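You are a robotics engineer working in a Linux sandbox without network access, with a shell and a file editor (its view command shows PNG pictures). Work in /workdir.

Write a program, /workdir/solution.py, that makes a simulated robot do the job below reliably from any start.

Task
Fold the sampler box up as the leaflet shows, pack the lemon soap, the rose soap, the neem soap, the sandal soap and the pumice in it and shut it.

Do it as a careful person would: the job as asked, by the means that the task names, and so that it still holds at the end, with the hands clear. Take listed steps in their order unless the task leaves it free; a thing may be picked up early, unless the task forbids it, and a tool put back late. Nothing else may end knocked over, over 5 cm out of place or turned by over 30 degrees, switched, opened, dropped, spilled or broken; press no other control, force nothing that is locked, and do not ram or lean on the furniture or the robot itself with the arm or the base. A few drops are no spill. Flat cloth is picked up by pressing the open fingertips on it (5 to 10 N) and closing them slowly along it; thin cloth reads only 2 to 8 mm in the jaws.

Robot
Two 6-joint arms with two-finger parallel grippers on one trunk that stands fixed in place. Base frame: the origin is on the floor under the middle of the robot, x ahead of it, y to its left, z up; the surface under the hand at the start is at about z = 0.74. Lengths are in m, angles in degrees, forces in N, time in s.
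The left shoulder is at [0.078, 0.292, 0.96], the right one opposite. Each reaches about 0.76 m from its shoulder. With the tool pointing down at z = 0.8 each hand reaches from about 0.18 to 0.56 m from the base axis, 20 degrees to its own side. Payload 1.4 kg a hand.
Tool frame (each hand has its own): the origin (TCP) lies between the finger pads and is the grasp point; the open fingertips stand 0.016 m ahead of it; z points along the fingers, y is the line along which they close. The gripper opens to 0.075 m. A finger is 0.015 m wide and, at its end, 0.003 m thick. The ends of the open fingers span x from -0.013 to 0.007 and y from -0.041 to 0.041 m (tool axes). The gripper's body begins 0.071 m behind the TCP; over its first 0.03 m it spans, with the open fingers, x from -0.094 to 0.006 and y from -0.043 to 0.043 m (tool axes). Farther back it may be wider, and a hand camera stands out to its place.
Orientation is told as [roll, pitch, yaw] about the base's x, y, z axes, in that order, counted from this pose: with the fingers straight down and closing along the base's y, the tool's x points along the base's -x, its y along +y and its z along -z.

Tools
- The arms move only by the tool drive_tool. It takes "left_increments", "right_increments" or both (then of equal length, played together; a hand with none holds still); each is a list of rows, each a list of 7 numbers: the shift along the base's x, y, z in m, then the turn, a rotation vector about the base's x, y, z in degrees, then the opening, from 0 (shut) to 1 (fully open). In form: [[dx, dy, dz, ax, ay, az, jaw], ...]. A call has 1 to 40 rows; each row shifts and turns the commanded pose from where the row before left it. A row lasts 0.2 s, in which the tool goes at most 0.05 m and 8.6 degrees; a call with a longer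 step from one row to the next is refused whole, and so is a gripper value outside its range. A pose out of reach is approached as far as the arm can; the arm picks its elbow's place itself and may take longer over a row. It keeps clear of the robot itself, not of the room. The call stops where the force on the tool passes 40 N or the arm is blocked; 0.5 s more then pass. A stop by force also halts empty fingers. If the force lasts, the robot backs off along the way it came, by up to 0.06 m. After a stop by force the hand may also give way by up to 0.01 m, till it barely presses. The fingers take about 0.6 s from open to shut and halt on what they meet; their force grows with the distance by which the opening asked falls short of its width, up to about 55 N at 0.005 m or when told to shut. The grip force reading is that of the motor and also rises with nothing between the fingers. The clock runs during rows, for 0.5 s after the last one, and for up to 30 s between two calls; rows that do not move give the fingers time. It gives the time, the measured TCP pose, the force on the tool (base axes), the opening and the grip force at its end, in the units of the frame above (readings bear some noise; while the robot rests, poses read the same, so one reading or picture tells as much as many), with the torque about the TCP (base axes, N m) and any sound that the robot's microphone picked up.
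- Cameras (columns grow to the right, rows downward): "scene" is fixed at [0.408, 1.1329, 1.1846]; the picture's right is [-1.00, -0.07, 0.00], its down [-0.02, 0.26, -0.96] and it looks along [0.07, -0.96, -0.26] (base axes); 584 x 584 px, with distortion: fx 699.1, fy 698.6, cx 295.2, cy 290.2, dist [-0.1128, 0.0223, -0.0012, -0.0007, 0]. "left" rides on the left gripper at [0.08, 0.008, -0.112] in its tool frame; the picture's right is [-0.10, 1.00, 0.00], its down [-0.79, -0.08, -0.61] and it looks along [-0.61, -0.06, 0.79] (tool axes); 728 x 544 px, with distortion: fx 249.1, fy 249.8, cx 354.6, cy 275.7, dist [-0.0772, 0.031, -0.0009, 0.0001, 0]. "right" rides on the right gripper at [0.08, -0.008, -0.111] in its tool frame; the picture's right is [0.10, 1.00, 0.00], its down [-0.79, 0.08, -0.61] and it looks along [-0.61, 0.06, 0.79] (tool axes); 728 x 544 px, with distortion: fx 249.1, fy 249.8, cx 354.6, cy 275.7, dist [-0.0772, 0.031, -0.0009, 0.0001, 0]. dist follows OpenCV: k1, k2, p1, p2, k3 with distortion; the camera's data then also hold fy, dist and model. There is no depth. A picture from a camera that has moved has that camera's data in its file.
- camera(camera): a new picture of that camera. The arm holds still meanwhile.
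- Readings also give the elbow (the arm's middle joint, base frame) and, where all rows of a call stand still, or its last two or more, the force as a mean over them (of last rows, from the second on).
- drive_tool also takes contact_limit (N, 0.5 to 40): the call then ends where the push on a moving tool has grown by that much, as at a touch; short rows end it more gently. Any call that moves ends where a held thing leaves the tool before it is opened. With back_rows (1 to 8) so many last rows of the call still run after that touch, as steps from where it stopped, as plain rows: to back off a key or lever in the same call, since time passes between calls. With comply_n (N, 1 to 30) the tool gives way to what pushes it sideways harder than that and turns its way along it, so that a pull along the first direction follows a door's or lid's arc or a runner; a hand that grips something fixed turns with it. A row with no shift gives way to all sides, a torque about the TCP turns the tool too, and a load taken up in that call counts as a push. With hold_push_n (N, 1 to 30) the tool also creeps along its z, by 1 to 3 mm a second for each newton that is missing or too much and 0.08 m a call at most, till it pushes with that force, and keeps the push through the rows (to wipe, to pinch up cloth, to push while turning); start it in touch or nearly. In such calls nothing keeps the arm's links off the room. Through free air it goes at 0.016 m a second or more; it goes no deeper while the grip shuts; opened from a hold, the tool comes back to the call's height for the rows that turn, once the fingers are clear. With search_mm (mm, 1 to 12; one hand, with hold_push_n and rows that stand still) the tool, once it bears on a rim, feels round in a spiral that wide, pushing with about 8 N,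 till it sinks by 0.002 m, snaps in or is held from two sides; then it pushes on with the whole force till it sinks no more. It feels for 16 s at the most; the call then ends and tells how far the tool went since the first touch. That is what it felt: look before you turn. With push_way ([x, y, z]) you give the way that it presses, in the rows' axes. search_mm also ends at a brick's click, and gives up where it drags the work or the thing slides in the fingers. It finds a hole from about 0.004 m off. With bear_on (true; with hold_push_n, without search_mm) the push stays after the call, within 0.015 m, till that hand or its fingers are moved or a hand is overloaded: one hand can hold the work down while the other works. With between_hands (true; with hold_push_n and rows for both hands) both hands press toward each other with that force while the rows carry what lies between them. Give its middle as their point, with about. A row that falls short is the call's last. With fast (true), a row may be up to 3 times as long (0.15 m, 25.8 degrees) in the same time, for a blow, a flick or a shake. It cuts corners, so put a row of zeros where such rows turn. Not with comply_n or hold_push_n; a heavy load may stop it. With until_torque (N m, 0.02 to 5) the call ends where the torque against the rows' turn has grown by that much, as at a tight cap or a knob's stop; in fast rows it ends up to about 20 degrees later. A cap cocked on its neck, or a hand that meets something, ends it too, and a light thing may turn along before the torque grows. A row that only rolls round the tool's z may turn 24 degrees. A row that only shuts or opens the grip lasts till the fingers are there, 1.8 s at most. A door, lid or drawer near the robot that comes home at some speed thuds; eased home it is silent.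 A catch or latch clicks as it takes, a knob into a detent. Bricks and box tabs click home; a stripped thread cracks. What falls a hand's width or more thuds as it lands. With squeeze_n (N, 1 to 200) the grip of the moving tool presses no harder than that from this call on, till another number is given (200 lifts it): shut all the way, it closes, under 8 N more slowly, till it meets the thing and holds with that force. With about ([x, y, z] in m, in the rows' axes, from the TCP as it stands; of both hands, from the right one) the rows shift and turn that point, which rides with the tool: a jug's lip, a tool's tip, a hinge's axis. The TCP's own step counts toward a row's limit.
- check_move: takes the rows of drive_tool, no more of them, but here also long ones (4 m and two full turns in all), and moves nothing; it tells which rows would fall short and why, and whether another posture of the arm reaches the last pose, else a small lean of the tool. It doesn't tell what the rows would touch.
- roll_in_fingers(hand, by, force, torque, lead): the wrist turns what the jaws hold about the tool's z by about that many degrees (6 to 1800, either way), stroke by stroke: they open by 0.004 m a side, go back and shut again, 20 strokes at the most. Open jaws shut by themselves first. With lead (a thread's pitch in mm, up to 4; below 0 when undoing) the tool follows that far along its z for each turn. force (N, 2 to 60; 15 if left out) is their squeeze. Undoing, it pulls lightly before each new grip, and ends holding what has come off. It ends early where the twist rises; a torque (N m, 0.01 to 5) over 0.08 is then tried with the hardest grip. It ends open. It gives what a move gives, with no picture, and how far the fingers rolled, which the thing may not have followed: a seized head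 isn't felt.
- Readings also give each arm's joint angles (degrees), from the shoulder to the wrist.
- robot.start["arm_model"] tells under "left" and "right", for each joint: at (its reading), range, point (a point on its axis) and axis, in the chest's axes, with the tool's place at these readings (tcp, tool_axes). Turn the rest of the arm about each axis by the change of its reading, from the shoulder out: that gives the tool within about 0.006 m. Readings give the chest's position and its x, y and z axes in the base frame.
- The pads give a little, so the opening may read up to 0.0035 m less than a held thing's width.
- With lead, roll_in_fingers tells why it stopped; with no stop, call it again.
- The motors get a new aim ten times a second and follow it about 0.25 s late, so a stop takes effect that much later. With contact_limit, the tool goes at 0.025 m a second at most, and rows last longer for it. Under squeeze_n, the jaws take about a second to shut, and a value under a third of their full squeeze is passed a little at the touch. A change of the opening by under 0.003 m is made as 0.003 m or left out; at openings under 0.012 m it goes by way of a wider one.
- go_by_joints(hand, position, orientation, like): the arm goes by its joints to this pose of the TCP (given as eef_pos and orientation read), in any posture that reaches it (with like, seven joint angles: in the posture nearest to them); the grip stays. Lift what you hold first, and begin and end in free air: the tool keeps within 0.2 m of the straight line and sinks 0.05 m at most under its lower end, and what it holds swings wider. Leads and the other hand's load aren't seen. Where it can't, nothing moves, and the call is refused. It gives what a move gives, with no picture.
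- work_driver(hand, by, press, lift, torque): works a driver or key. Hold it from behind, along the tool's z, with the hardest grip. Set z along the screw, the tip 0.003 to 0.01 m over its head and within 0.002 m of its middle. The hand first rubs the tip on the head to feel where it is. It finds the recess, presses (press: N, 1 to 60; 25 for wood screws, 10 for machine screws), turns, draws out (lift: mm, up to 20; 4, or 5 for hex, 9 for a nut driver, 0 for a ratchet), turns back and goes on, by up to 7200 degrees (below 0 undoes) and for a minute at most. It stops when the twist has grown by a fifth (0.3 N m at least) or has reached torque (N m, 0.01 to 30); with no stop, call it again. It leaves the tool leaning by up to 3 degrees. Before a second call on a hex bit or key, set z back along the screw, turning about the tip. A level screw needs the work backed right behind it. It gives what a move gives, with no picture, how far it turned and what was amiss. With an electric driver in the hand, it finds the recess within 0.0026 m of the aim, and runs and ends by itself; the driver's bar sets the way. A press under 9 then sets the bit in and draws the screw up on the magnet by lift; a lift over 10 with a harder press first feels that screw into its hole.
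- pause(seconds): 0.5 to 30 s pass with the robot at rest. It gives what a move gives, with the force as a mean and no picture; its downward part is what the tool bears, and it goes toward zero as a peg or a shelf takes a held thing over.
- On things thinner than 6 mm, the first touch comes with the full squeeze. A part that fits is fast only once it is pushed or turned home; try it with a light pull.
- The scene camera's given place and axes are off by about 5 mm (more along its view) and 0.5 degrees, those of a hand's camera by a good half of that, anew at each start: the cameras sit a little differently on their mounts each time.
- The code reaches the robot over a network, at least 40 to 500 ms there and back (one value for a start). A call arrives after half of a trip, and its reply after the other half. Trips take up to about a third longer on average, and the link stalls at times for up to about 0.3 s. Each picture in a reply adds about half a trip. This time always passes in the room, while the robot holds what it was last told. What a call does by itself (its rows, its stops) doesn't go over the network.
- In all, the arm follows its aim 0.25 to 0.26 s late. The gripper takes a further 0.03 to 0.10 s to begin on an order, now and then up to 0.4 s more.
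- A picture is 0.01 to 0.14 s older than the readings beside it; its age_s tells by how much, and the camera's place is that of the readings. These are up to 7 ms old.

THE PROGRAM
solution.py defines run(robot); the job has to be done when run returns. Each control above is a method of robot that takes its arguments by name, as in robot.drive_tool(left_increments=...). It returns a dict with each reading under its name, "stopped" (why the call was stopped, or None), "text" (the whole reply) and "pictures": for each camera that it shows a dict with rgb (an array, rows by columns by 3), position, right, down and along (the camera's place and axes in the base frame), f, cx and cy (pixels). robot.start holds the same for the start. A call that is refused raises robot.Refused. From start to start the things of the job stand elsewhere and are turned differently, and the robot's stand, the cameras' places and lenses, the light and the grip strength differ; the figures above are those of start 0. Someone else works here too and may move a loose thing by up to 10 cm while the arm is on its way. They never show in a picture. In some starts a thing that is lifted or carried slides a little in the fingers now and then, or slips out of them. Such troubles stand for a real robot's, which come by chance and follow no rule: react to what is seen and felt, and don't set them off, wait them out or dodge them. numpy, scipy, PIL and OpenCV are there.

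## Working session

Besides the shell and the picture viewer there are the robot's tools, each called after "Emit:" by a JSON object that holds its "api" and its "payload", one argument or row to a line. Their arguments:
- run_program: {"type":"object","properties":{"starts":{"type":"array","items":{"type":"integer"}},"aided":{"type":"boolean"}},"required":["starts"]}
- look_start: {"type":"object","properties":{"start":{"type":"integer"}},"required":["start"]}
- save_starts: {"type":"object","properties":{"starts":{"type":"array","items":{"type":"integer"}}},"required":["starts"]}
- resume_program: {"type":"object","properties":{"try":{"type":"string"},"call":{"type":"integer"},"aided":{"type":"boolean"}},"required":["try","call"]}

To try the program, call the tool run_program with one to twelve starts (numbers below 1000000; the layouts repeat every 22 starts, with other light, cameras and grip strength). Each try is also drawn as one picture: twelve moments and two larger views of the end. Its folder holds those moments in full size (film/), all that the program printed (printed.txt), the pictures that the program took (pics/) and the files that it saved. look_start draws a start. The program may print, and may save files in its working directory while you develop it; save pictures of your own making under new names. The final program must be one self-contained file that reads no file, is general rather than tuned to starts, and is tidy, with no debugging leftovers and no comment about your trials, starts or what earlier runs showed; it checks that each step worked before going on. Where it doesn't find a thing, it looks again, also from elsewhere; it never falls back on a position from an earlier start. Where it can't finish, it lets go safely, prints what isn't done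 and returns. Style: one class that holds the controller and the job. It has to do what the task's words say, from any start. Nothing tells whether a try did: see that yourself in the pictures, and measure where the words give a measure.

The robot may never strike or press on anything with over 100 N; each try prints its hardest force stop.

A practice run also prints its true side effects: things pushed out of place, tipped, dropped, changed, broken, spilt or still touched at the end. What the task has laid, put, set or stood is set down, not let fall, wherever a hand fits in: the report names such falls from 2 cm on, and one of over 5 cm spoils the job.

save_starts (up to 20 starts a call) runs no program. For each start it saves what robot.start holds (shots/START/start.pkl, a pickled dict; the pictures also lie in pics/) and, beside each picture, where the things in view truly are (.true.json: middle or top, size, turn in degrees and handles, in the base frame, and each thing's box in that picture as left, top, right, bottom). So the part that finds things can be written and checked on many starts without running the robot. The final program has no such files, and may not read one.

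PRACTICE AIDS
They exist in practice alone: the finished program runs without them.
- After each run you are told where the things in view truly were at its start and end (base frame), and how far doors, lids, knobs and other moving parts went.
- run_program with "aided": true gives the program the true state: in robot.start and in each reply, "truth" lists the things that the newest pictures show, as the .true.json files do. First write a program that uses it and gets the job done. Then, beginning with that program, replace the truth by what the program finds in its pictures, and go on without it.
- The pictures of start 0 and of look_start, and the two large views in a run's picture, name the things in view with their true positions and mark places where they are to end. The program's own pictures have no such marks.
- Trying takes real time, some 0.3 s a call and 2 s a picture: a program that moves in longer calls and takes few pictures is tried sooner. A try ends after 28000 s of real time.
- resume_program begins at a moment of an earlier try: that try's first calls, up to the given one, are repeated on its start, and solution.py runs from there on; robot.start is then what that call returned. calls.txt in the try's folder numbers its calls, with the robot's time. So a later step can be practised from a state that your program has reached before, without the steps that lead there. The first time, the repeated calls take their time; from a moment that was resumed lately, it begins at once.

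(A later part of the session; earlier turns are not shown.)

```bash
cd /workdir; cat dev/mk.sh; cat dev/base.py dev/kin.py dev/box.py
```

```text
cd /workdir; cat dev/base.py dev/kin.py dev/flat.py dev/tips.py dev/cal.py dev/geo.py dev/box.py dev/ops.py dev/lid.py dev/$1.py > solution.py
import numpy as np, cv2, time, os, pickle
from scipy.spatial.transform import Rotation as Rot
np.set_printoptions(precision=4, suppress=True, linewidth=200)
R0 = np.diag([-1.0, 1.0, -1.0])
def rpy2R(o): return Rot.from_euler('xyz', o, degrees=True).as_matrix() @ R0
def R2rpy(R): return Rot.from_matrix(R @ R0).as_euler('xyz', degrees=True)
def rot(axis, deg):
    a = np.array(axis, float); return Rot.from_rotvec(a / np.linalg.norm(a) * np.radians(deg)).as_matrix()
def pixray(pic, uv):
    K = np.array([[pic['f'], 0, pic['cx']], [0, pic['fy'], pic['cy']], [0, 0, 1]])
    n = cv2.undistortPointsIter(np.array(uv, float).reshape(-1, 1, 2), K, np.array(pic['dist'], float), None, None, (3, 40, 1e-9)).reshape(-1, 2)
    return n[:, :1] * np.array(pic['right']) + n[:, 1:] * np.array(pic['down']) + np.array(pic['along'])
def onplane(pic, uv, z=0.74):
    d = pixray(pic, uv); p = np.array(pic['position'])
    return p + d * ((z - p[2]) / d[:, 2:])
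def proj(pic, P):
    q = np.atleast_2d(P) - np.array(pic['position'])
    z = q @ np.array(pic['along']); x = q @ np.array(pic['right']) / z; y = q @ np.array(pic['down']) / z
    k1, k2, p1, p2, k3 = pic['dist']; r2 = x * x + y * y; f = 1 + k1 * r2 + k2 * r2 * r2
    return np.stack([pic['f'] * (x * f + 2 * p1 * x * y + p2 * (r2 + 2 * x * x)) + pic['cx'], pic['fy'] * (y * f + p1 * (r2 + 2 * y * y) + 2 * p2 * x * y) + pic['cy']], 1)

HANDS = ('left', 'right')
class Dev:
    def __init__(self, robot):
        self.robot = robot; self.r = robot.start; self.log = []; self.n = 0
        self.cmd = {h: [np.array(self.r[h + '_eef_pos']), rpy2R(self.r[h + '_orientation'])] for h in HANDS}
        self.jaw = {h: min(1, self.r[h + '_gripper_width'] / 0.075) for h in HANDS}
        self.truth = {}
        self.note(self.r)
    def note(self, r):
        for t in r.get('truth') or []: self.truth[t['name'].replace('sampler box ', '')] = t
        self.seen = [t['name'].replace('sampler box ', '') for t in r.get('truth') or []]
    def pose(self, h): return np.array(self.r[h + '_eef_pos']), rpy2R(self.r[h + '_orientation'])
    def angles(self):
        ab = lambda n: ''.join(w[0] for w in n.split()).upper()
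        b = self.truth.get('sampler box', {})
        return f"B{[round(c * 1000) for c in b.get('centre', [])]} {b.get('yaw'):.0f} t{b.get('tilt')} " + ' '.join(f"{ab(n)}={self.truth[n]['now']:.0f}" for n in sorted(self.seen) if abs(self.truth[n].get('now', 0)) > 0.5 and not (getattr(self, 'terse', 0) and 'lid' not in n and n != 'back wall'))
    def drive(self, paths, step=0.03, turn=7, quiet=False, **k):
        """paths: hand -> list of (p, R, jaw)"""
        rows = {h: [] for h in paths}; cur = {h: self.cmd[h] + [self.jaw[h]] for h in paths}
        for i in range(max(len(v) for v in paths.values())):
            tg = {h: v[min(i, len(v) - 1)] for h, v in paths.items()}
            d = {h: (np.array(tg[h][0]) - cur[h][0], Rot.from_matrix(tg[h][1] @ cur[h][1].T).as_rotvec(degrees=True)) for h in paths}
            n = int(max(max(1, np.ceil(np.linalg.norm(a) / step - 1e-6), np.ceil(np.linalg.norm(w) / turn - 1e-6)) for a, w in d.values()))
            for h in paths:
                j = cur[h][2] if tg[h][2] is None else tg[h][2]
                rows[h] += [[*map(float, d[h][0] / n), *map(float, d[h][1] / n), float(cur[h][2] + (j - cur[h][2]) * (m + 1) / n)] for m in range(n)]
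                cur[h] = [np.array(tg[h][0], float), tg[h][1], j]
        N = len(next(iter(rows.values())))
        for a in range(0, N, 40):
            self.r = r = self.robot.drive_tool(**{h + '_increments': rows[h][a:a + 40] for h in paths}, **k); self.n += 1
            if r['stopped']: break
        self.note(r)
        extra = [l for l in r['text'].split('\n') if not l.startswith(('left_', 'right_', 'chest', 'clock', 'left joints', 'right joints', 'truth'))]
        for h in paths:
            self.cmd[h] = cur[h][:2]; self.jaw[h] = cur[h][2]
            p, R = self.pose(h)
            if not quiet: print(f"#{self.n} {h[0]} {p} err {np.round((p - cur[h][0]) * 1000, 1)} rot {np.round(Rot.from_matrix(R @ cur[h][1].T).as_rotvec(degrees=True), 1)} F {r[h + '_wrist_force']} w {r[h + '_gripper_width']}", r['stopped'] or '', ' | '.join(extra)[:300])
            if (r['stopped'] and (f'({h} hand)' in r['text'] or 'hand)' not in r['text'])) or 'out of reach' in r['text']: self.cmd[h] = [p, R]
        return r
    def go(self, h, p, R=None, jaw=None, **k):
        return self.drive({h: [(p, self.cmd[h][1] if R is None else R, jaw)]}, **k)
    def cam(self, c, tag=None):
        r = self.robot.camera(camera=c); self.n += 1; self.note(r)
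        pic = r['pictures'][c]
        self.log.append(dict(n=self.n, cam=c, tag=tag, pic={k: v for k, v in pic.items() if k != 'rgb'}, read={k: v for k, v in self.r.items() if k not in ('pictures', 'text', 'truth')}, truth=r.get('truth')))
        pickle.dump(self.log, open('log.pkl', 'wb')); cv2.imwrite(f'c{self.n:03d}_{c}.jpg', pic['rgb'][..., ::-1], [cv2.IMWRITE_JPEG_QUALITY, 97])
        return pic
import numpy as np, math
def Rx(a): c, s = math.cos(math.radians(a)), math.sin(math.radians(a)); return np.array([[1, 0, 0], [0, c, -s], [0, s, c]])
def Ry(a): c, s = math.cos(math.radians(a)), math.sin(math.radians(a)); return np.array([[c, 0, s], [0, 1, 0], [-s, 0, c]])
def Rz(a): c, s = math.cos(math.radians(a)), math.sin(math.radians(a)); return np.array([[c, -s, 0], [s, c, 0], [0, 0, 1]])
SG = {'left': 1, 'right': -1}
LO = np.array([-148, -88, 2, -88, 2, -118.]); HI = np.array([173, 118, 175, 88, 178, 118.])
TIP = np.array([0.044, 0, 0.1663])
def fk(h, q, full=False):
    sg = SG[h]; R1 = Rz(-sg * q[0]); sh = np.array([0.06, 0.3 * sg, 0.96]) + R1 @ [0.02, 0, 0]
    R2 = R1 @ Ry(q[1]); el = sh + R2 @ [0, 0, 0.264]
    R3 = R2 @ Ry(q[2]); wr = el + R3 @ [-0.06, 0, 0.245]
    R4 = R3 @ Ry(q[3]); w5 = wr + R4 @ [0, 0, 0.074]
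    R5 = R4 @ Rx(-sg * (q[4] - 90)); R6 = R5 @ Rz(-sg * q[5])
    if full: return w5 + R6 @ TIP, R6, [sh, el, wr, w5], [R1, R2, R3, R4, R5]
    return w5 + R6 @ TIP, R6
def ik(h, p, R):
    """joint angles and margin (degrees to the nearest limit; negative when out of reach)"""
    sg = SG[h]; w = np.asarray(p) - R @ TIP - [0.06, 0.3 * sg, 0.96]
    psi = math.degrees(math.atan2(w[1], w[0])); M = Rz(-psi) @ R
    b = -math.degrees(math.asin(max(-1, min(1, M[1, 2])))); phi = math.degrees(math.atan2(M[0, 2], M[2, 2])) % 360
    N = (Ry(phi) @ Rx(b)).T @ M; c = math.degrees(math.atan2(N[1, 0], N[0, 0]))
    r = math.hypot(w[0], w[1]) - 0.02 - 0.074 * math.sin(math.radians(phi)); z = w[2] - 0.074 * math.cos(math.radians(phi))
    L1, L2, off = 0.264, math.hypot(0.06, 0.245), math.degrees(math.atan2(0.06, 0.245))
    k = (r * r + z * z - L1 * L1 - L2 * L2) / (2 * L1 * L2)
    e = math.acos(max(-1, min(1, k)))
    q2 = math.degrees(math.atan2(r, z) - math.atan2(L2 * math.sin(e), L1 + L2 * math.cos(e))); q3 = math.degrees(e) + off
    q = np.array([-sg * psi, q2, q3, phi - q2 - q3, 90 - sg * b, -sg * c])
    m = min((q - LO).min(), (HI - q).min(), math.degrees(e) - 15 if k < 1 else -15 - 300 * (k - 1))
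    return q, m
def q6(r, h): return np.delete(np.array(r[h + '_joint angles']), 2)
KQ = np.array([320, 380, 300, 20, 15, 10.])
def jac(h, q, pt=None):
    p, R, (sh, el, wr, w5), (R1, R2, R3, R4, R5) = fk(h, q, True); sg = SG[h]; b = np.array([0.06, 0.3 * sg, 0.92])
    if pt is not None: p = p + R @ pt
    ax = [-sg * np.eye(3)[2], R1[:, 1], R1[:, 1], R1[:, 1], -sg * R4[:, 0], -sg * R[:, 2]]
    return np.array([np.r_[np.cross(a, p - o), a] for a, o in zip(ax, [b, sh, el, wr, w5, w5])]).T
def _both(pts): return np.array(pts + [(u, -v) for u, v in pts[::-1]], float)
# name: parent, a point of the crease, the way from the crease into the panel, outline (mm, flat)
PANELS = {'base': (None, None, None, _both([(-64.5, 81.5), (64.5, 81.5)])),
          'front': ('base', (-64.5, 0), (-1, 0), _both([(-113.6, 83), (-64.5, 83)])),
          'top': ('front', (-113.6, 0), (-1, 0), _both([(-120.2, 79.3), (-113.6, 79.3)])),
          'inner': ('top', (-120.2, 0), (-1, 0), _both([(-166, 76.5), (-120.2, 79.3)])),
          'back': ('base', (64.5, 0), (1, 0), _both([(64.5, 82), (113.7, 82)])),
          'lid': ('back', (113.7, 0), (1, 0), _both([(113.7, 77), (232.9, 77)])),
          'flap': ('lid', (232.9, 0), (1, 0), _both([(232.9, 71.5), (273, 60)]))}
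for _s in (1, -1):
    _m = lambda pts: np.array([(u, _s * v) for u, v in pts][::_s], float)
    PANELS['side', _s] = ('base', (0, _s * 81.5), (0, _s), _m([(-61, 130.5), (61, 130.5), (61, 81.5), (-61, 81.5)]))
    PANELS['ear', _s, -1] = (('side', _s), (-61, 0), (-1, 0), _m([(-119.5, 119), (-100, 129), (-61, 129), (-61, 85.5), (-119.5, 85.5)]))
    PANELS['ear', _s, 1] = (('side', _s), (61, 0), (1, 0), _m([(61, 128), (97.5, 128), (117, 118), (117, 85.5), (61, 85.5)]))
    PANELS['wing', _s] = ('lid', (0, _s * 77), (0, _s), _m([(119, 77), (122, 87), (129, 96), (139, 104), (151, 111), (164, 117.3), (210, 117.3), (225, 77)]))
def panel_frames(ang):
    F = {'base': (np.eye(3), np.zeros(3))}
    for k, (par, o, d, _) in PANELS.items():
        if par is None: continue
        T = Rot.from_rotvec(np.radians(ang.get(k, 0)) * np.array([d[1], -d[0], 0.])).as_matrix(); o = np.array([*o, 1.5]); R, t = F[par]
        F[k] = (R @ T, t + R @ (o - T @ o))
    return F
def box_parts(ang):
    return {k: np.vstack([np.c_[PANELS[k][3], np.full(len(PANELS[k][3]), z)] for z in (0, 3)]) @ R.T + t for k, (R, t) in panel_frames(ang).items()}
TRAY = {'front': 90, 'top': 81, 'inner': 99, **{('side', s): 90 for s in (1, -1)}, **{('ear', s, e): 90 for s in (1, -1) for e in (1, -1)}}
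```

```bash
cd /workdir; cat dev/ops.py
```

```text
NAME = {1: 'left', -1: 'right'}
cs = lambda a: (np.cos(np.radians(a)), np.sin(np.radians(a)))
def side_ori(s, tilt=30, lean=0): return Ry(lean) @ ori(-90 * s, tilt, 90 * s)
def finger_pts(side, w):
    zs = np.arange(16, -57, -2.); Z = [f[0] for f in FINGER][::-1]; a, b, t = [np.interp(zs, Z, [f[i] for f in FINGER][::-1]) for i in (1, 2, 3)]
    return np.vstack([np.c_[x, side * (w / 2 + y), zs - 16] for x in (a, b) for y in (0 * t, t)])
TIP0 = np.array([0, 0, 0.016])
class Ops(Exp):
    def ang(self, n): return self.truth[n]['now']
    def hold(self, s, u, v, tilt=30, f=20):
        g = NAME[s]; R = side_ori(s, tilt); off = np.array([0.004, 0, 0.016]); self.frame()
        self.home(g, [u, v, 85], R, 0); self.mv({g: [([u, v, 20], R, 0, off), ([u, v, 3], R, 0, off)]}, False)
        self.H = lambda fu=0, fv=0, fz=f: ([u, v, 2], R, 0, off, [fu, fv, -fz])
        self.mv({g: [self.H(0, -s * 2)]}, step=0.006); self.frame()
    def unhold(self, s):
        p, R, j, off, f = self.H(); self.mv({NAME[s]: [([p[0], p[1], 3], R, 0, off), ([p[0], p[1], 85], R, 0, off)]}, False)
    def park(self, s, z=130): self.home(NAME[s], [0, s * 200, z], side_ori(s, 20))
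    def wall(self, s):
        h, g = NAME[s], NAME[-s]; H = self.H; off = np.array([-0.002, -s * 0.0025, 0.016]); N = 11
        W = lambda d, z, R, fi=0, fz=0: ([0, s * d, z], R, 0, off, [0, -s * fi, fz])
        def E(a, R, fi, fz, r=49, dz=0):
            c, n = cs(a); return W(81.5 + r * c + 1.5 * n, 1.5 + r * n - 1.5 * c + dz, R, fi, fz)
        T = lambda t: ori(0, t, 90 * s)
        self.home(h, [0, s * 137, 70], T(0), 0); self.mv({h: [W(136, 20, T(0)), W(136, 5, T(0))]}, False); self.mv({h: [W(134, -1, T(0))]}, False, step=0.004)
        self.mv({h: [W(130.5, 0, T(0), 3, -2), W(130.5, 0, T(0), N, -3)], g: [H(), H(0, s * N * 0.8)]}, False, step=0.004)
        self.mv({h: [E(a, T(-t), N, z) for a, t, z in [(8, 3, 2), (15, 6, 2), (22, 9, 1), (28, 12, 0)]]}, step=0.003)
        self.mv({h: [W(138, 16, T(0)), W(138, 1.5, T(10))], g: [H()]}, step=0.01)
        self.mv({h: [E(7, T(10), 3, 0, dz=-5)] + [E(a, T(10), 8, 1, dz=-5) for a in (10, 20, 30, 40)], g: [H(), H(0, s * 6)]}, False, step=0.004)
        self.mv({h: [E(50, T(10), 6, 0, dz=-5), E(60, T(10), 5, 0, dz=-6), E(75, T(10), 4, 0, dz=-8), E(85, T(15), 4, 0, dz=-11)] + [E(a, T(20), 4 * cs(a)[1], 4 * cs(a)[0], 38) for a in (100, 112, 124, 136)], g: [H(0, s * 3)]}, step=0.006)
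        self.mv({h: [E(a, T(20), 8 * cs(a)[1], 8 * cs(a)[0], 38) for a in (144, 152, 161)]}, step=0.003)
        self.pause(8)
        self.mv({h: [E(a, T(20), 0, 0, 38) for a in (140, 120, 100, 80, 60)] + [W(110, 70, T(10))], g: [H()]}, step=0.015)
    def ear(self, s, e, top=152):
        h, g = NAME[s], NAME[-s]; self.frame(); near = e < 0
        def W(b, w, z, r, tilt=0, twist=0, f=1.5, lean=0):
            c, n = cs(b); d, nn = np.array([e * c, -s * n, 0]), np.array([e * n, s * c, 0]); R = ori(s * twist * near, tilt, 90 * s)
            P = finger_pts(-s, w) @ R.T; z0 = z - P[0, 2]; P = P[P[:, 2] + z0 < 50]
            k = np.exp(-(P @ nn - (P @ nn).min()) / 1.0); sup = k @ P / k.sum()
            p = np.array([e * 61, s * (81.5 + lean), 0]) + r * d + 1.5 * nn - sup
            return ([p[0], p[1], z0], R, w / 75, TIP0, list(-f * nn))
        b0 = min(0, self.ang(f"{h} {'front' if e < 0 else 'back'} ear")); a = W(b0 - 20, 0, 14, 45, 25, 50, 0, 1)
        self.home(h, [a[0][0], a[0][1] + s * 10, 70], a[1], 0); self.mv({h: [a]}, False)
        self.mv({h: [W(b0, 0, 14, 45, 25, 50, 0.5), W(0, 0, 14, 45, 25, 50, 1), W(15, 0, 14, 45, 25, 50, 1.5), W(30, 0, 14, 45, 25, 50, 1.5), W(45, 0, 20, 42, 20, 50)]}, step=0.006)
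        wid = lambda b, r=40: r * cs(b)[1] + 3
        self.mv({h: [W(60, 20, 30, 40, 10, 35), W(75, 52, 33, 40, 0, 15, 2), W(90, 58, 33, 40, f=2.5), W(105, 56, 33, 40, f=2.5), W(118, 48, 33, 40, f=2.5)]}, step=0.008)
        def Q(u, w, f=0): return ([e * u, s * (82 - w / 2), 33], R0, w / 75, TIP0, [-e * f, 0, 0])
        edge = 17 if near else 5
        self.mv({h: [Q(61 + edge - 26, wid(130), 3), Q(61 + edge - 30, wid(140), 3)]}, step=0.005)
        u = e * self.tip(h, TIP0)[0]; d = 61 + edge - u; w = 4 + d * np.tan(np.radians(180 - top)); print('   d', round(d, 1), 'w', round(w, 1))
        self.mv({h: [Q(61 + edge - 30, w, 3)]}, step=0.005); self.pause(6)
        self.mv({h: [Q(61 + edge - 28, 28), Q(61 + edge - 20, 38), Q(61 + edge - 14, 50)]}, False, step=0.012); p, R = self.cmd[h]; self.drive({h: [(p + [0, 0, 0.045], R, None)]}, quiet=True); print(self.angles())
    def pinch(self, s, u=-20, r=22, pitch=0, a=None):
        """take side wall s between the fingers; returns a waypoint maker"""
        g = NAME[s]; self.frame(); a = self.ang(NAME[s] + ' side') if a is None else a; c, n = cs(a)
        R = Rx(-s * (90 - a)) @ Ry(pitch) @ R0; P = lambda r: np.array([u, s * (81.5 + r * c), 1.5 + r * n])
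        self.home(g, P(85), R, 0.45); self.mv({g: [(P(r), R, 0.45, TIPC)]}, False); self.mv({g: [(P(r), R, 0, TIPC)]}, squeeze_n=200)
        def G(tip=0, cu=0, f=(0, 0, 0), jaw=0, d=(0, 0, 0), r=r):
            T = Ry(tip); c0 = np.array([cu, 0, 1.5]); return (c0 + T @ (P(r) - c0) + d, T @ R, jaw, TIPC, list(f))
        self.G = G; self.H = lambda fu=0, fv=0, fz=15: G(f=(fu, fv, -fz))
    def front(self, s, a0, v=42, tilt=23):
        h, g = NAME[s], NAME[-s]; self.frame()
        d = lambda t: np.array([-cs(t)[0], cs(t)[1]]); n = lambda t: np.array([-cs(t)[1], -cs(t)[0]])
        def P(a, b, c, r): return np.array([-64.5, 1.5]) + 49.1 * d(a) + 6.6 * d(a + b) + r * d(a + b + c) + 1.5 * n(a + b + c)
        def W(p, w, f=(0, 0), lean=0): return ([p[0], s * v, p[1]], side_ori(s, tilt, lean), w / 75, np.array([0.003, s * w / 2000, 0.016]), [f[0], 0, f[1]])
        A = lambda a, f=2.5: W(P(a, 0, 0, 45.8) + [-4.7, -13], 0, -f * n(a), -max(0, min(10, (a - 30) / 2)))
        a = A(a0 - 8, 0); self.home(h, [a[0][0] - 8, s * v, 130], a[1], 0); self.mv({h: [a]}, False)
        self.mv({h: [A(a) for a in np.linspace(a0, 60, 4)]}, step=0.006)
        self.mv({h: [A(a) for a in (70, 80)] + [W(P(90, 0, 0, 33) + [-2.5, 0], 0, (3, 0), -20)]}, step=0.006)
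        B = lambda b, c, w, lean=0, r=33, f=4: W(P(90, b, c, r) + [-2.5 * (b + c < 85), 0], w, -f * n(90 + b + c), lean)
        self.mv({h: [B(15, 5, 0, -20), B(30, 10, 0, -20), B(45, 15, 10, -15), B(55, 20, 25, -5), B(65, 25, 32)]}, step=0.005)
        self.mv({h: [W([-26, 52], 32, (0, -15))]}, step=0.004)
        wid = lambda b, c: P(90, b, c, 33)[0] + 66 + 2
        self.mv({h: [W([-26, 55], 42, (0, -4), 5)] + [B(b, c, wid(b, c), f=5) for b, c in ((80, 30), (85, 40))]}, step=0.004)
        self.mv({h: [B(b, c, wid(b, c), f=0) for b, c in ((85, 55), (90, 65), (90, 75))]}, step=0.004)
        off = np.array([0.003, 0, 0.016]); R = side_ori(s, tilt)
        self.mv({h: [([-61.2, s * v, 20], R, 0, off)]}, squeeze_n=30); print(self.r[h + '_gripper_width'], self.r['text'].split('\n')[-1])
        self.mv({h: [([-61.2, s * v, 20], R, 0.4, off), ([-61.2, s * v, 90], R, 0.4, off)]}, squeeze_n=200); self.cam(h)
    def nudge(self, s, u=-25, tilt=30):
        h = NAME[s]; self.frame(); R = side_ori(s, tilt); off = np.array([-0.008, 0, 0.016]); W = lambda v, z, f=0: ([u, s * v, z], R, 0, off, [0, -s * f, 0])
        self.home(h, [u, s * 105, 80], R, 0); self.mv({h: [W(102, 38), W(85, 38), W(80, 38, 2)]}, step=0.008); self.mv({h: [W(102, 38), W(102, 90)]})
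    def sounds(self): return [l for l in self.r['text'].split('\n') if not l.startswith(('left', 'right', 'chest', 'clock'))]
    def seat(self, s, v=35, tilt=20):
        h = NAME[s]; self.frame(); R = side_ori(s, tilt); off = np.array([0.003, 0, 0.016]); W = lambda z, f=0: ([-59.5, s * v, z], R, 0, off, [0, 0, -f])
        self.mv({h: [W(75), W(58)]}, False); self.mv({h: [W(52, 18)]}, step=0.003); print(self.sounds()); self.mv({h: [W(90)]})
    def letgo(self, s, up=0.06):
        g = NAME[s]; p, R = self.pose(g); self.drive({g: [(p, R, 0.45), (p, R, 0.45), (p + [0, 0, up], R, 0.45)]}, quiet=True)
    def under(self, s, a, R, r=122, v=100, edge=117.3, f=1.5, gap=0, c0=(64.5, 1.5)):
        """closed finger against the underside of a panel at angle a"""
        c, n = cs(a); d, nn = np.array([c, 0, n]), np.array([-n, 0, c]); P = np.vstack([finger_pts(1, 0), finger_pts(-1, 0)]) @ R.T
        P = P[v + s * P[:, 1] < edge]; k = np.exp((P @ nn - (P @ nn).max()) / 0.7); sup = k @ P / k.sum()
        p = np.array([c0[0], 0, c0[1]]) + r * d - (1.5 + gap) * nn - sup
        return ([p[0], s * v, p[2]], R, 0, TIP0, list(f * nn))
    def back(self, s):
        h, g = NAME[s], NAME[-s]; G = self.G; T = lambda p, t=50: Ry(p) @ ori(0, t, 90 * s)
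        self.mv({g: [G(-a, -66, (0, 0, -2)) for a in (6, 12, 17)]}, step=0.01)
        w = self.under(s, 22, T(-15), f=0); self.home(h, [w[0][0], s * 165, 110], w[1], 0); self.mv({h: [([w[0][0], s * 150, w[0][2]], *w[1:]), w]})
        self.mv({g: [G(-10, -66, (0, 0, -3)), G(-5, -66, (0, 0, -4)), G(f=(0, 0, -12))]}, step=0.01)
        self.mv({h: [self.under(s, a, T(-15)) for a in (30, 40, 50, 60)]}, step=0.012)
        self.mv({h: [self.under(s, a, T(-10)) for a in (70, 80, 90, 98)]}, step=0.012); self.pause(4)
        w = self.under(s, 45, T(-15), f=0)
        self.mv({h: [self.under(s, a, T(-10), f=0) for a in (80, 60)] + [w, ([w[0][0], s * 150, w[0][2] + 30], *w[1:])]}, step=0.02)
    def lidframe(self):
        a, b = self.ang('back wall'), self.ang('back wall') + self.ang('lid'); return np.array([64.5 + 49.2 * cs(a)[0], 0, 1.5 + 49.2 * cs(a)[1]]), Ry(-b)
    def wing(self, s, top=110, at=75):
        h = NAME[s]; self.frame(); o, L = self.lidframe()
        def W(gam, w, out=0, r=4):
            Rl = Rx(-s * (90 - gam)) @ R0; c, n = cs(gam); d, nn = np.array([0, s * c, n]), np.array([0, -s * n, c])
            return (o + L @ (np.array([at, s * 77, 0]) + (r + out) * d + 1.5 * nn), L @ Rl, w / 75, np.array([-0.002, -s * w / 2000, 0.016]))
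        a = W(50, 50, 55); self.home(h, a[0], a[1], a[2]); self.mv({h: [a, W(50, 50)]}); self.cam('scene')
        self.mv({h: [W(50, 30), W(55, 15), W(60, 0)]}, step=0.004)
        self.mv({h: [W(g, 0) for g in np.linspace(70, top, 5)]}, turn=4); self.pause(5); self.cam('scene')
        self.mv({h: [W(90, 0), W(80, 30), W(80, 40, 60)]})
    def backfold(self, s, top=68, p0=-45, x0=0.35):
        g = NAME[s]; self.pinch(s, u=25, r=20, pitch=p0, a=90); d = (x0 - self.pb[0]) * 1000 / self.Rb[0, 0]; G = self.G
        self.mv({g: [G(d=(d, 0, 0))]}, step=0.012)
        self.mv({g: [G(a, 64.5, (0, 0, -3), d=(d, 0, 0)) for a in np.linspace(0, top, 9)[1:]]}, turn=4); self.pause(5)
        self.mv({g: [G(a, 64.5, (0, 0, -1), d=(d, 0, 0)) for a in np.linspace(top, 0, 9)[1:]]}, turn=6); self.letgo(s); self.frame()
    def wingpose(self, s, gam, al=65, s0=70, r=8, w=0, back=0):
        o, L = self.lidframe(); c, n = cs(gam); d, nn = np.array([0, s * c, n]), np.array([0, -s * n, c])
        z = -(cs(al)[0] * np.array([1, 0, 0]) + cs(al)[1] * d); y = -s * nn; R = np.c_[np.cross(y, z), y, z]
        if R[0, 0] > 0: R = R @ Rz(180)
        return (o + L @ (np.array([s0, s * 77, 0]) + r * d - back * z), L @ R, w / 75, TIPC)
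    def wing1(self, s, g0=20, top=120):
        h = NAME[s]; self.frame(); W = lambda *a, **k: self.wingpose(s, *a, **k)
        a = W(g0, w=45, back=70); self.home(h, a[0] + [0, 0, 30], a[1], a[2]); self.mv({h: [a, W(g0, w=45)]}); self.cam('scene')
        ws = [W(g) for g in np.linspace(g0, top, 9)]; back = [W(g) for g in (top - 20, top - 45)]; out = [W(top - 45, w=30), W(top - 45, w=30, back=70)]
        self.mv({h: [W(g0, w=25), ws[0]]}); self.mv({h: ws[1:]}, turn=5); self.pause(4); self.cam('scene')
        self.mv({h: back}); self.mv({h: out})
    def raise_lid(self, s, x0=0.36, tr=45, lam=65, al=65, s0=42, v=58):
        """hand s takes the lid, the other one holds the tray"""
        h, g = NAME[s], NAME[-s]; self.pinch(-s, u=-5, r=20, pitch=13, a=90); G = self.G; d = np.array([(x0 - self.pb[0]) * 1000, 0, 0])
        self.mv({g: [G(d=d)]}, step=0.012); self.mv({g: [G(-a, -66, (0, 0, -1), d=d) for a in np.linspace(0, tr, 5)[1:]]})
        def F(t, b, lam, w, out=0, f=0):
            c0 = np.array([-66, 0, 1.5]); p = c0 + Ry(-t) @ [130.5, 0, 0] + (49.2 + s0) * np.array([cs(b)[0], 0, cs(b)[1]]) + d
            return (p + [0, s * (v + out), 0], Ry(90 - lam) @ side_ori(s, al), w / 75, TIPC, [-f * cs(b)[1], 0, f * cs(b)[0]])
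        sh = np.array([cs(lam)[1], 0, -cs(lam)[0]]) * 14
        a, b = F(tr, tr, lam, 70, 80), F(tr, tr, lam, 70); a, b = (a[0] + sh,) + a[1:], (b[0] + sh,) + b[1:]
        self.home(h, a[0] + [0, 0, 20], a[1], a[2]); self.mv({h: [a, b]})
        self.mv({h: [F(tr, tr + 8, lam - 4, 30), F(tr, tr + 12, tr + 12, 0)]}, squeeze_n=200); self.cam('scene')
        ts = np.linspace(0, 1, 6)[1:]; Rg = G(-tr)[1]
        self.mv({g: [G(-tr, -66, (0, 0, -1), d=d)]}, squeeze_n=10)
        self.mv({g: [(lambda w: (w[0], Rg) + w[2:])(G(-tr * (1 - t), -66, (0, 0, -4 * t), d=d)) for t in ts], h: [F(tr * (1 - t), tr + 12 + (78 - tr) * t, tr + 12 + (78 - tr) * t, 0, f=1.2 * t) for t in ts]}); self.pause(3); self.cam('scene'); print(self.angles())
        p, R = self.pose(g); self.drive({g: [(p, R, 0.4), (p, R, 0.4), (p - 0.06 * R[:, 2], R, 0.4)]}, quiet=True, squeeze_n=200); self.cam('scene'); print(self.angles())
    def lid(self, cam='scene'):
        self.cam(cam); t = self.truth['lid']; o, c, a = (np.array(t[k], float) for k in ('pivot', 'centre', 'axis')); x = (c - o) / np.linalg.norm(c - o); y = -a - (-a @ x) * x; y /= np.linalg.norm(y)
        self.pb, self.Rb = o, np.c_[x, y, np.cross(x, y)]; print('   lid', 'lid' in self.seen, o, np.round(x, 2), np.round(y, 2), self.angles())
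    def wing_turn(self, s, al=50, s0=58, top=112):
        h = NAME[s]; R = Ry(90) @ side_ori(s, al)
        def W(g, w=0, out=0): T = Rx(s * g); return (np.array([s0, s * 77, 0]) + T @ [0, s * (12 + out), 0], T @ R, w / 75, TIPC)
        a = W(0, 40, 55); self.home(h, a[0], a[1], a[2]); self.mv({h: [W(0, 40)]}); self.mv({h: [W(0)]}, False)
        self.mv({h: [W(g) for g in np.linspace(0, top, 9)[1:]]}); self.pause(4)
        self.mv({h: [W(90), W(68)]}, False); self.mv({h: [W(68, 30), W(68, 30, 45), W(30, 30, 70)]})
    def wing_press(self, s, al=60, s0=58, g0=62):
        h = NAME[s]; R = Ry(90) @ side_ori(s, al)
        def W(v, n, w, f=(0, 0)): return ([s0, s * v, n], R, w / 75, np.array([-0.005, np.sign(R[2, 1]) * w / 2000, 0.016]), [0, s * f[0], f[1]])
        def A(g, w=0, r=28, f=2, over=0):
            c, n = cs(g); return W(77 + r * c + 1.5 * n, r * n - 1.5 * c + over * c, w, (-f * n, f * c))
        self.mv({h: [W(125, 22, 55), W(97, 22, 55)]}); self.cam(h)
        self.mv({h: [A(g0, 55, over=6), A(75, 55, over=8), A(90, 55)]}, step=0.006); self.mv({h: [A(105, 50, f=3), A(120, 45, f=3), W(55, 22, 38, (-3, 0))]}, step=0.006); self.cam(h)
        self.mv({h: [W(44, 20, 30, (-2, 0))]}, step=0.006); self.mv({h: [W(44, 14, 19), W(44, 4, 0)]}, step=0.004, squeeze_n=200); self.pause(3); print(self.r[h + '_gripper_width']); self.cam(h)
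    def cur(self, h):
        p, R = self.C[h].true(*self.cmd[h]); return self.Rb.T @ (p + R @ TIPC - self.pb) * 1000, self.Rb.T @ R
    def slip(self, s, w=40, out=80):
        h = NAME[s]; p, R = self.cur(h); d = np.array([0, 0, w / 2 - 8]); self.mv({h: [(p + d * 0.5, R, w / 150), (p + d, R, w / 75), (p + d, R, w / 75), (p + d + [0, s * out, 0], R, w / 75)]})
    def regrip(self, s, s0=32, v=56, al=70):
        h = NAME[s]; p, R = self.cur(h); R2 = Ry(90) @ side_ori(s, al)
        self.mv({h: [(p + [0, 0, 3], R, 0.2), (p + [0, 0, 3], R, 0.2), ([s0, s * v, p[2] + 3], R2, 0.2)]}, step=0.01); self.mv({h: [([s0, s * v, p[2] - 2], R2, 0)]})
    def flap_turn(self, s, al=38, v=25, top=106, lean=28):
        h, g = NAME[s], NAME[-s]; R = Ry(90) @ side_ori(s, al); pg, Rg = self.cur(g)
        def W(gam, b, w=0, out=0): T = Ry(-gam); return (Ry(b) @ (np.array([119.2, 0, 0]) + T @ ([12, s * v, 0] - out * R[:, 2])), Ry(b) @ T @ R, w / 75, TIPC)
        G = lambda b: (Ry(b) @ pg, Ry(b) @ Rg, 0, TIPC)
        a = W(0, 0, 40, 65); self.home(h, a[0], a[1], a[2]); self.mv({h: [W(0, 0, 40)]}); self.mv({h: [W(0, 0)]}, False)
        ts = np.linspace(0, 1, 9)[1:]; self.mv({h: [W(top * t, lean * t) for t in ts], g: [G(lean * t) for t in ts]}); self.pause(4)
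        self.mv({h: [W(85, lean / 2), W(64, 0)], g: [G(lean / 2), G(0)]}, False); self.mv({h: [W(64, 0, 30), W(64, 0, 30, 55), W(30, 0, 30, 70)]})
    def flap_press(self, s, al=30, v=20, g0=60):
        h = NAME[s]; R = Ry(90) @ side_ori(s, al)
        def W(x, n, w, f=(0, 0)): return ([x, s * v, n], R, w / 75, np.array([0.001, np.sign(R[2, 1]) * w / 2000, 0.016]), [f[0], 0, f[1]])
        def A(g, w=0, r=28, f=2.5, over=0):
            c, n = cs(g); return W(119.2 + r * c + 1.5 * n, r * n - 1.5 * c + over * c, w, (-f * n, f * c))
        self.mv({h: [W(165, 22, 55), W(140, 22, 55)]}); self.cam(h)
        self.mv({h: [A(g0, 55, over=6), A(75, 55, over=8), A(90, 55)]}, step=0.006); self.mv({h: [A(105, 50, f=3), A(120, 45, f=3), W(97, 22, 38, (-3, 0))]}, step=0.006); self.cam(h)
        self.mv({h: [W(84, 20, 30, (-2, 0))]}, step=0.006); self.mv({h: [W(84, 14, 19), W(84, 5, 0)]}, step=0.004, squeeze_n=200); self.pause(5); print(self.r[h + '_gripper_width']); self.cam(h)
        self.mv({h: [W(84, 15, 20), W(84, 30, 45), W(130, 35, 55), W(170, 35, 55)]})
    def wing_let(self, s, al=60, s0=58):
        h = NAME[s]; R = Ry(90) @ side_ori(s, al)
        def W(v, n, w): return ([s0, s * v, n], R, w / 75, np.array([-0.005, np.sign(R[2, 1]) * w / 2000, 0.016]))
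        def A(g, w=0, r=28):
            c, n = cs(g); return W(77 + r * c + 1.5 * n, r * n - 1.5 * c, w)
        self.mv({h: [W(46, 14, 19), W(50, 20, 35), A(125, 45)]}, step=0.004); self.mv({h: [A(g, 50) for g in (115, 105, 95, 85)]}, step=0.002); self.mv({h: [W(135, 28, 55)]})
    def drag(self, s, dx, dy=0):
        h = NAME[s]; self.frame(); R = side_ori(s, 10); d = self.Rb.T @ [dx, dy, 0]; self.home(h, [0, 0, 90], R, 0)
        self.mv({h: [([0, 0, 8], R, 0, TIP0)]}, False); self.mv({h: [([0, 0, 3], R, 0, TIP0, [0, 0, -5]), (d + [0, 0, 3], R, 0, TIP0, [2, 0, -5])]}, step=0.008); self.mv({h: [(d + [0, 0, 90], R, 0, TIP0)]}); self.frame()
    def shut(self, s, r=30):
        h, g = NAME[s], NAME[-s]; self.cam('scene'); self.frame(); b0, l0 = self.ang('back wall'), self.ang('lid')
        Rg = side_ori(-s, 55, 0); S = lambda u, z=38, f=0, v=70: ([u, -s * v, z], Rg, 0, TIP0, [f, 0, 0])
        self.home(g, S(-76, 100)[0], Rg, 0); self.mv({g: [S(-76), S(-72)]}); off = np.array([0.004, 0, 0.016])
        def W(b, l, f=0, pitch=0, r=r, ft=0):
            c, n = cs(b + l); nn = np.array([-n, 0, c]); p = np.array([64.5 + 49.2 * cs(b)[0] + r * c, -s * 30, 1.5 + 49.2 * cs(b)[1] + r * n]) - 1.5 * nn
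            return (p, Ry(pitch) @ R0, 0.9, off, list(f * nn + ft * np.array([c, 0, n])))
        R = W(0, 0, 0, 0)[1]; u = 64.5 + 49.2 * cs(b0)[0] + 119 * cs(b0 + l0)[0] + 12
        self.home(h, [u - 20, 0, 170], Ry(-32) @ R, 0.9); self.mv({h: [([u + 2, 0, 140], Ry(-30) @ R, 0.9, off), ([u + 26, 0, 80], Ry(-30) @ R, 0.9, off)]}); self.mv({h: [([130, -s * 20, 77], Ry(-12) @ R, 0.9, off)]}, step=0.012)
        self.mv({h: [W(70, 28, 1.5, 0)], g: [S(-72, f=1)]}, step=0.012); self.mv({h: [W(90, 30, 2, 0)]}, step=0.006); self.cam(h)
        for l in (40, 47, 54):
            self.mv({h: [W(91, l, 2 + l / 30, 0, ft=0.7)]}, step=0.004); print(self.sounds())
            if l in (50, 70): self.cam(h)
        self.cam('scene'); self.W = W
```

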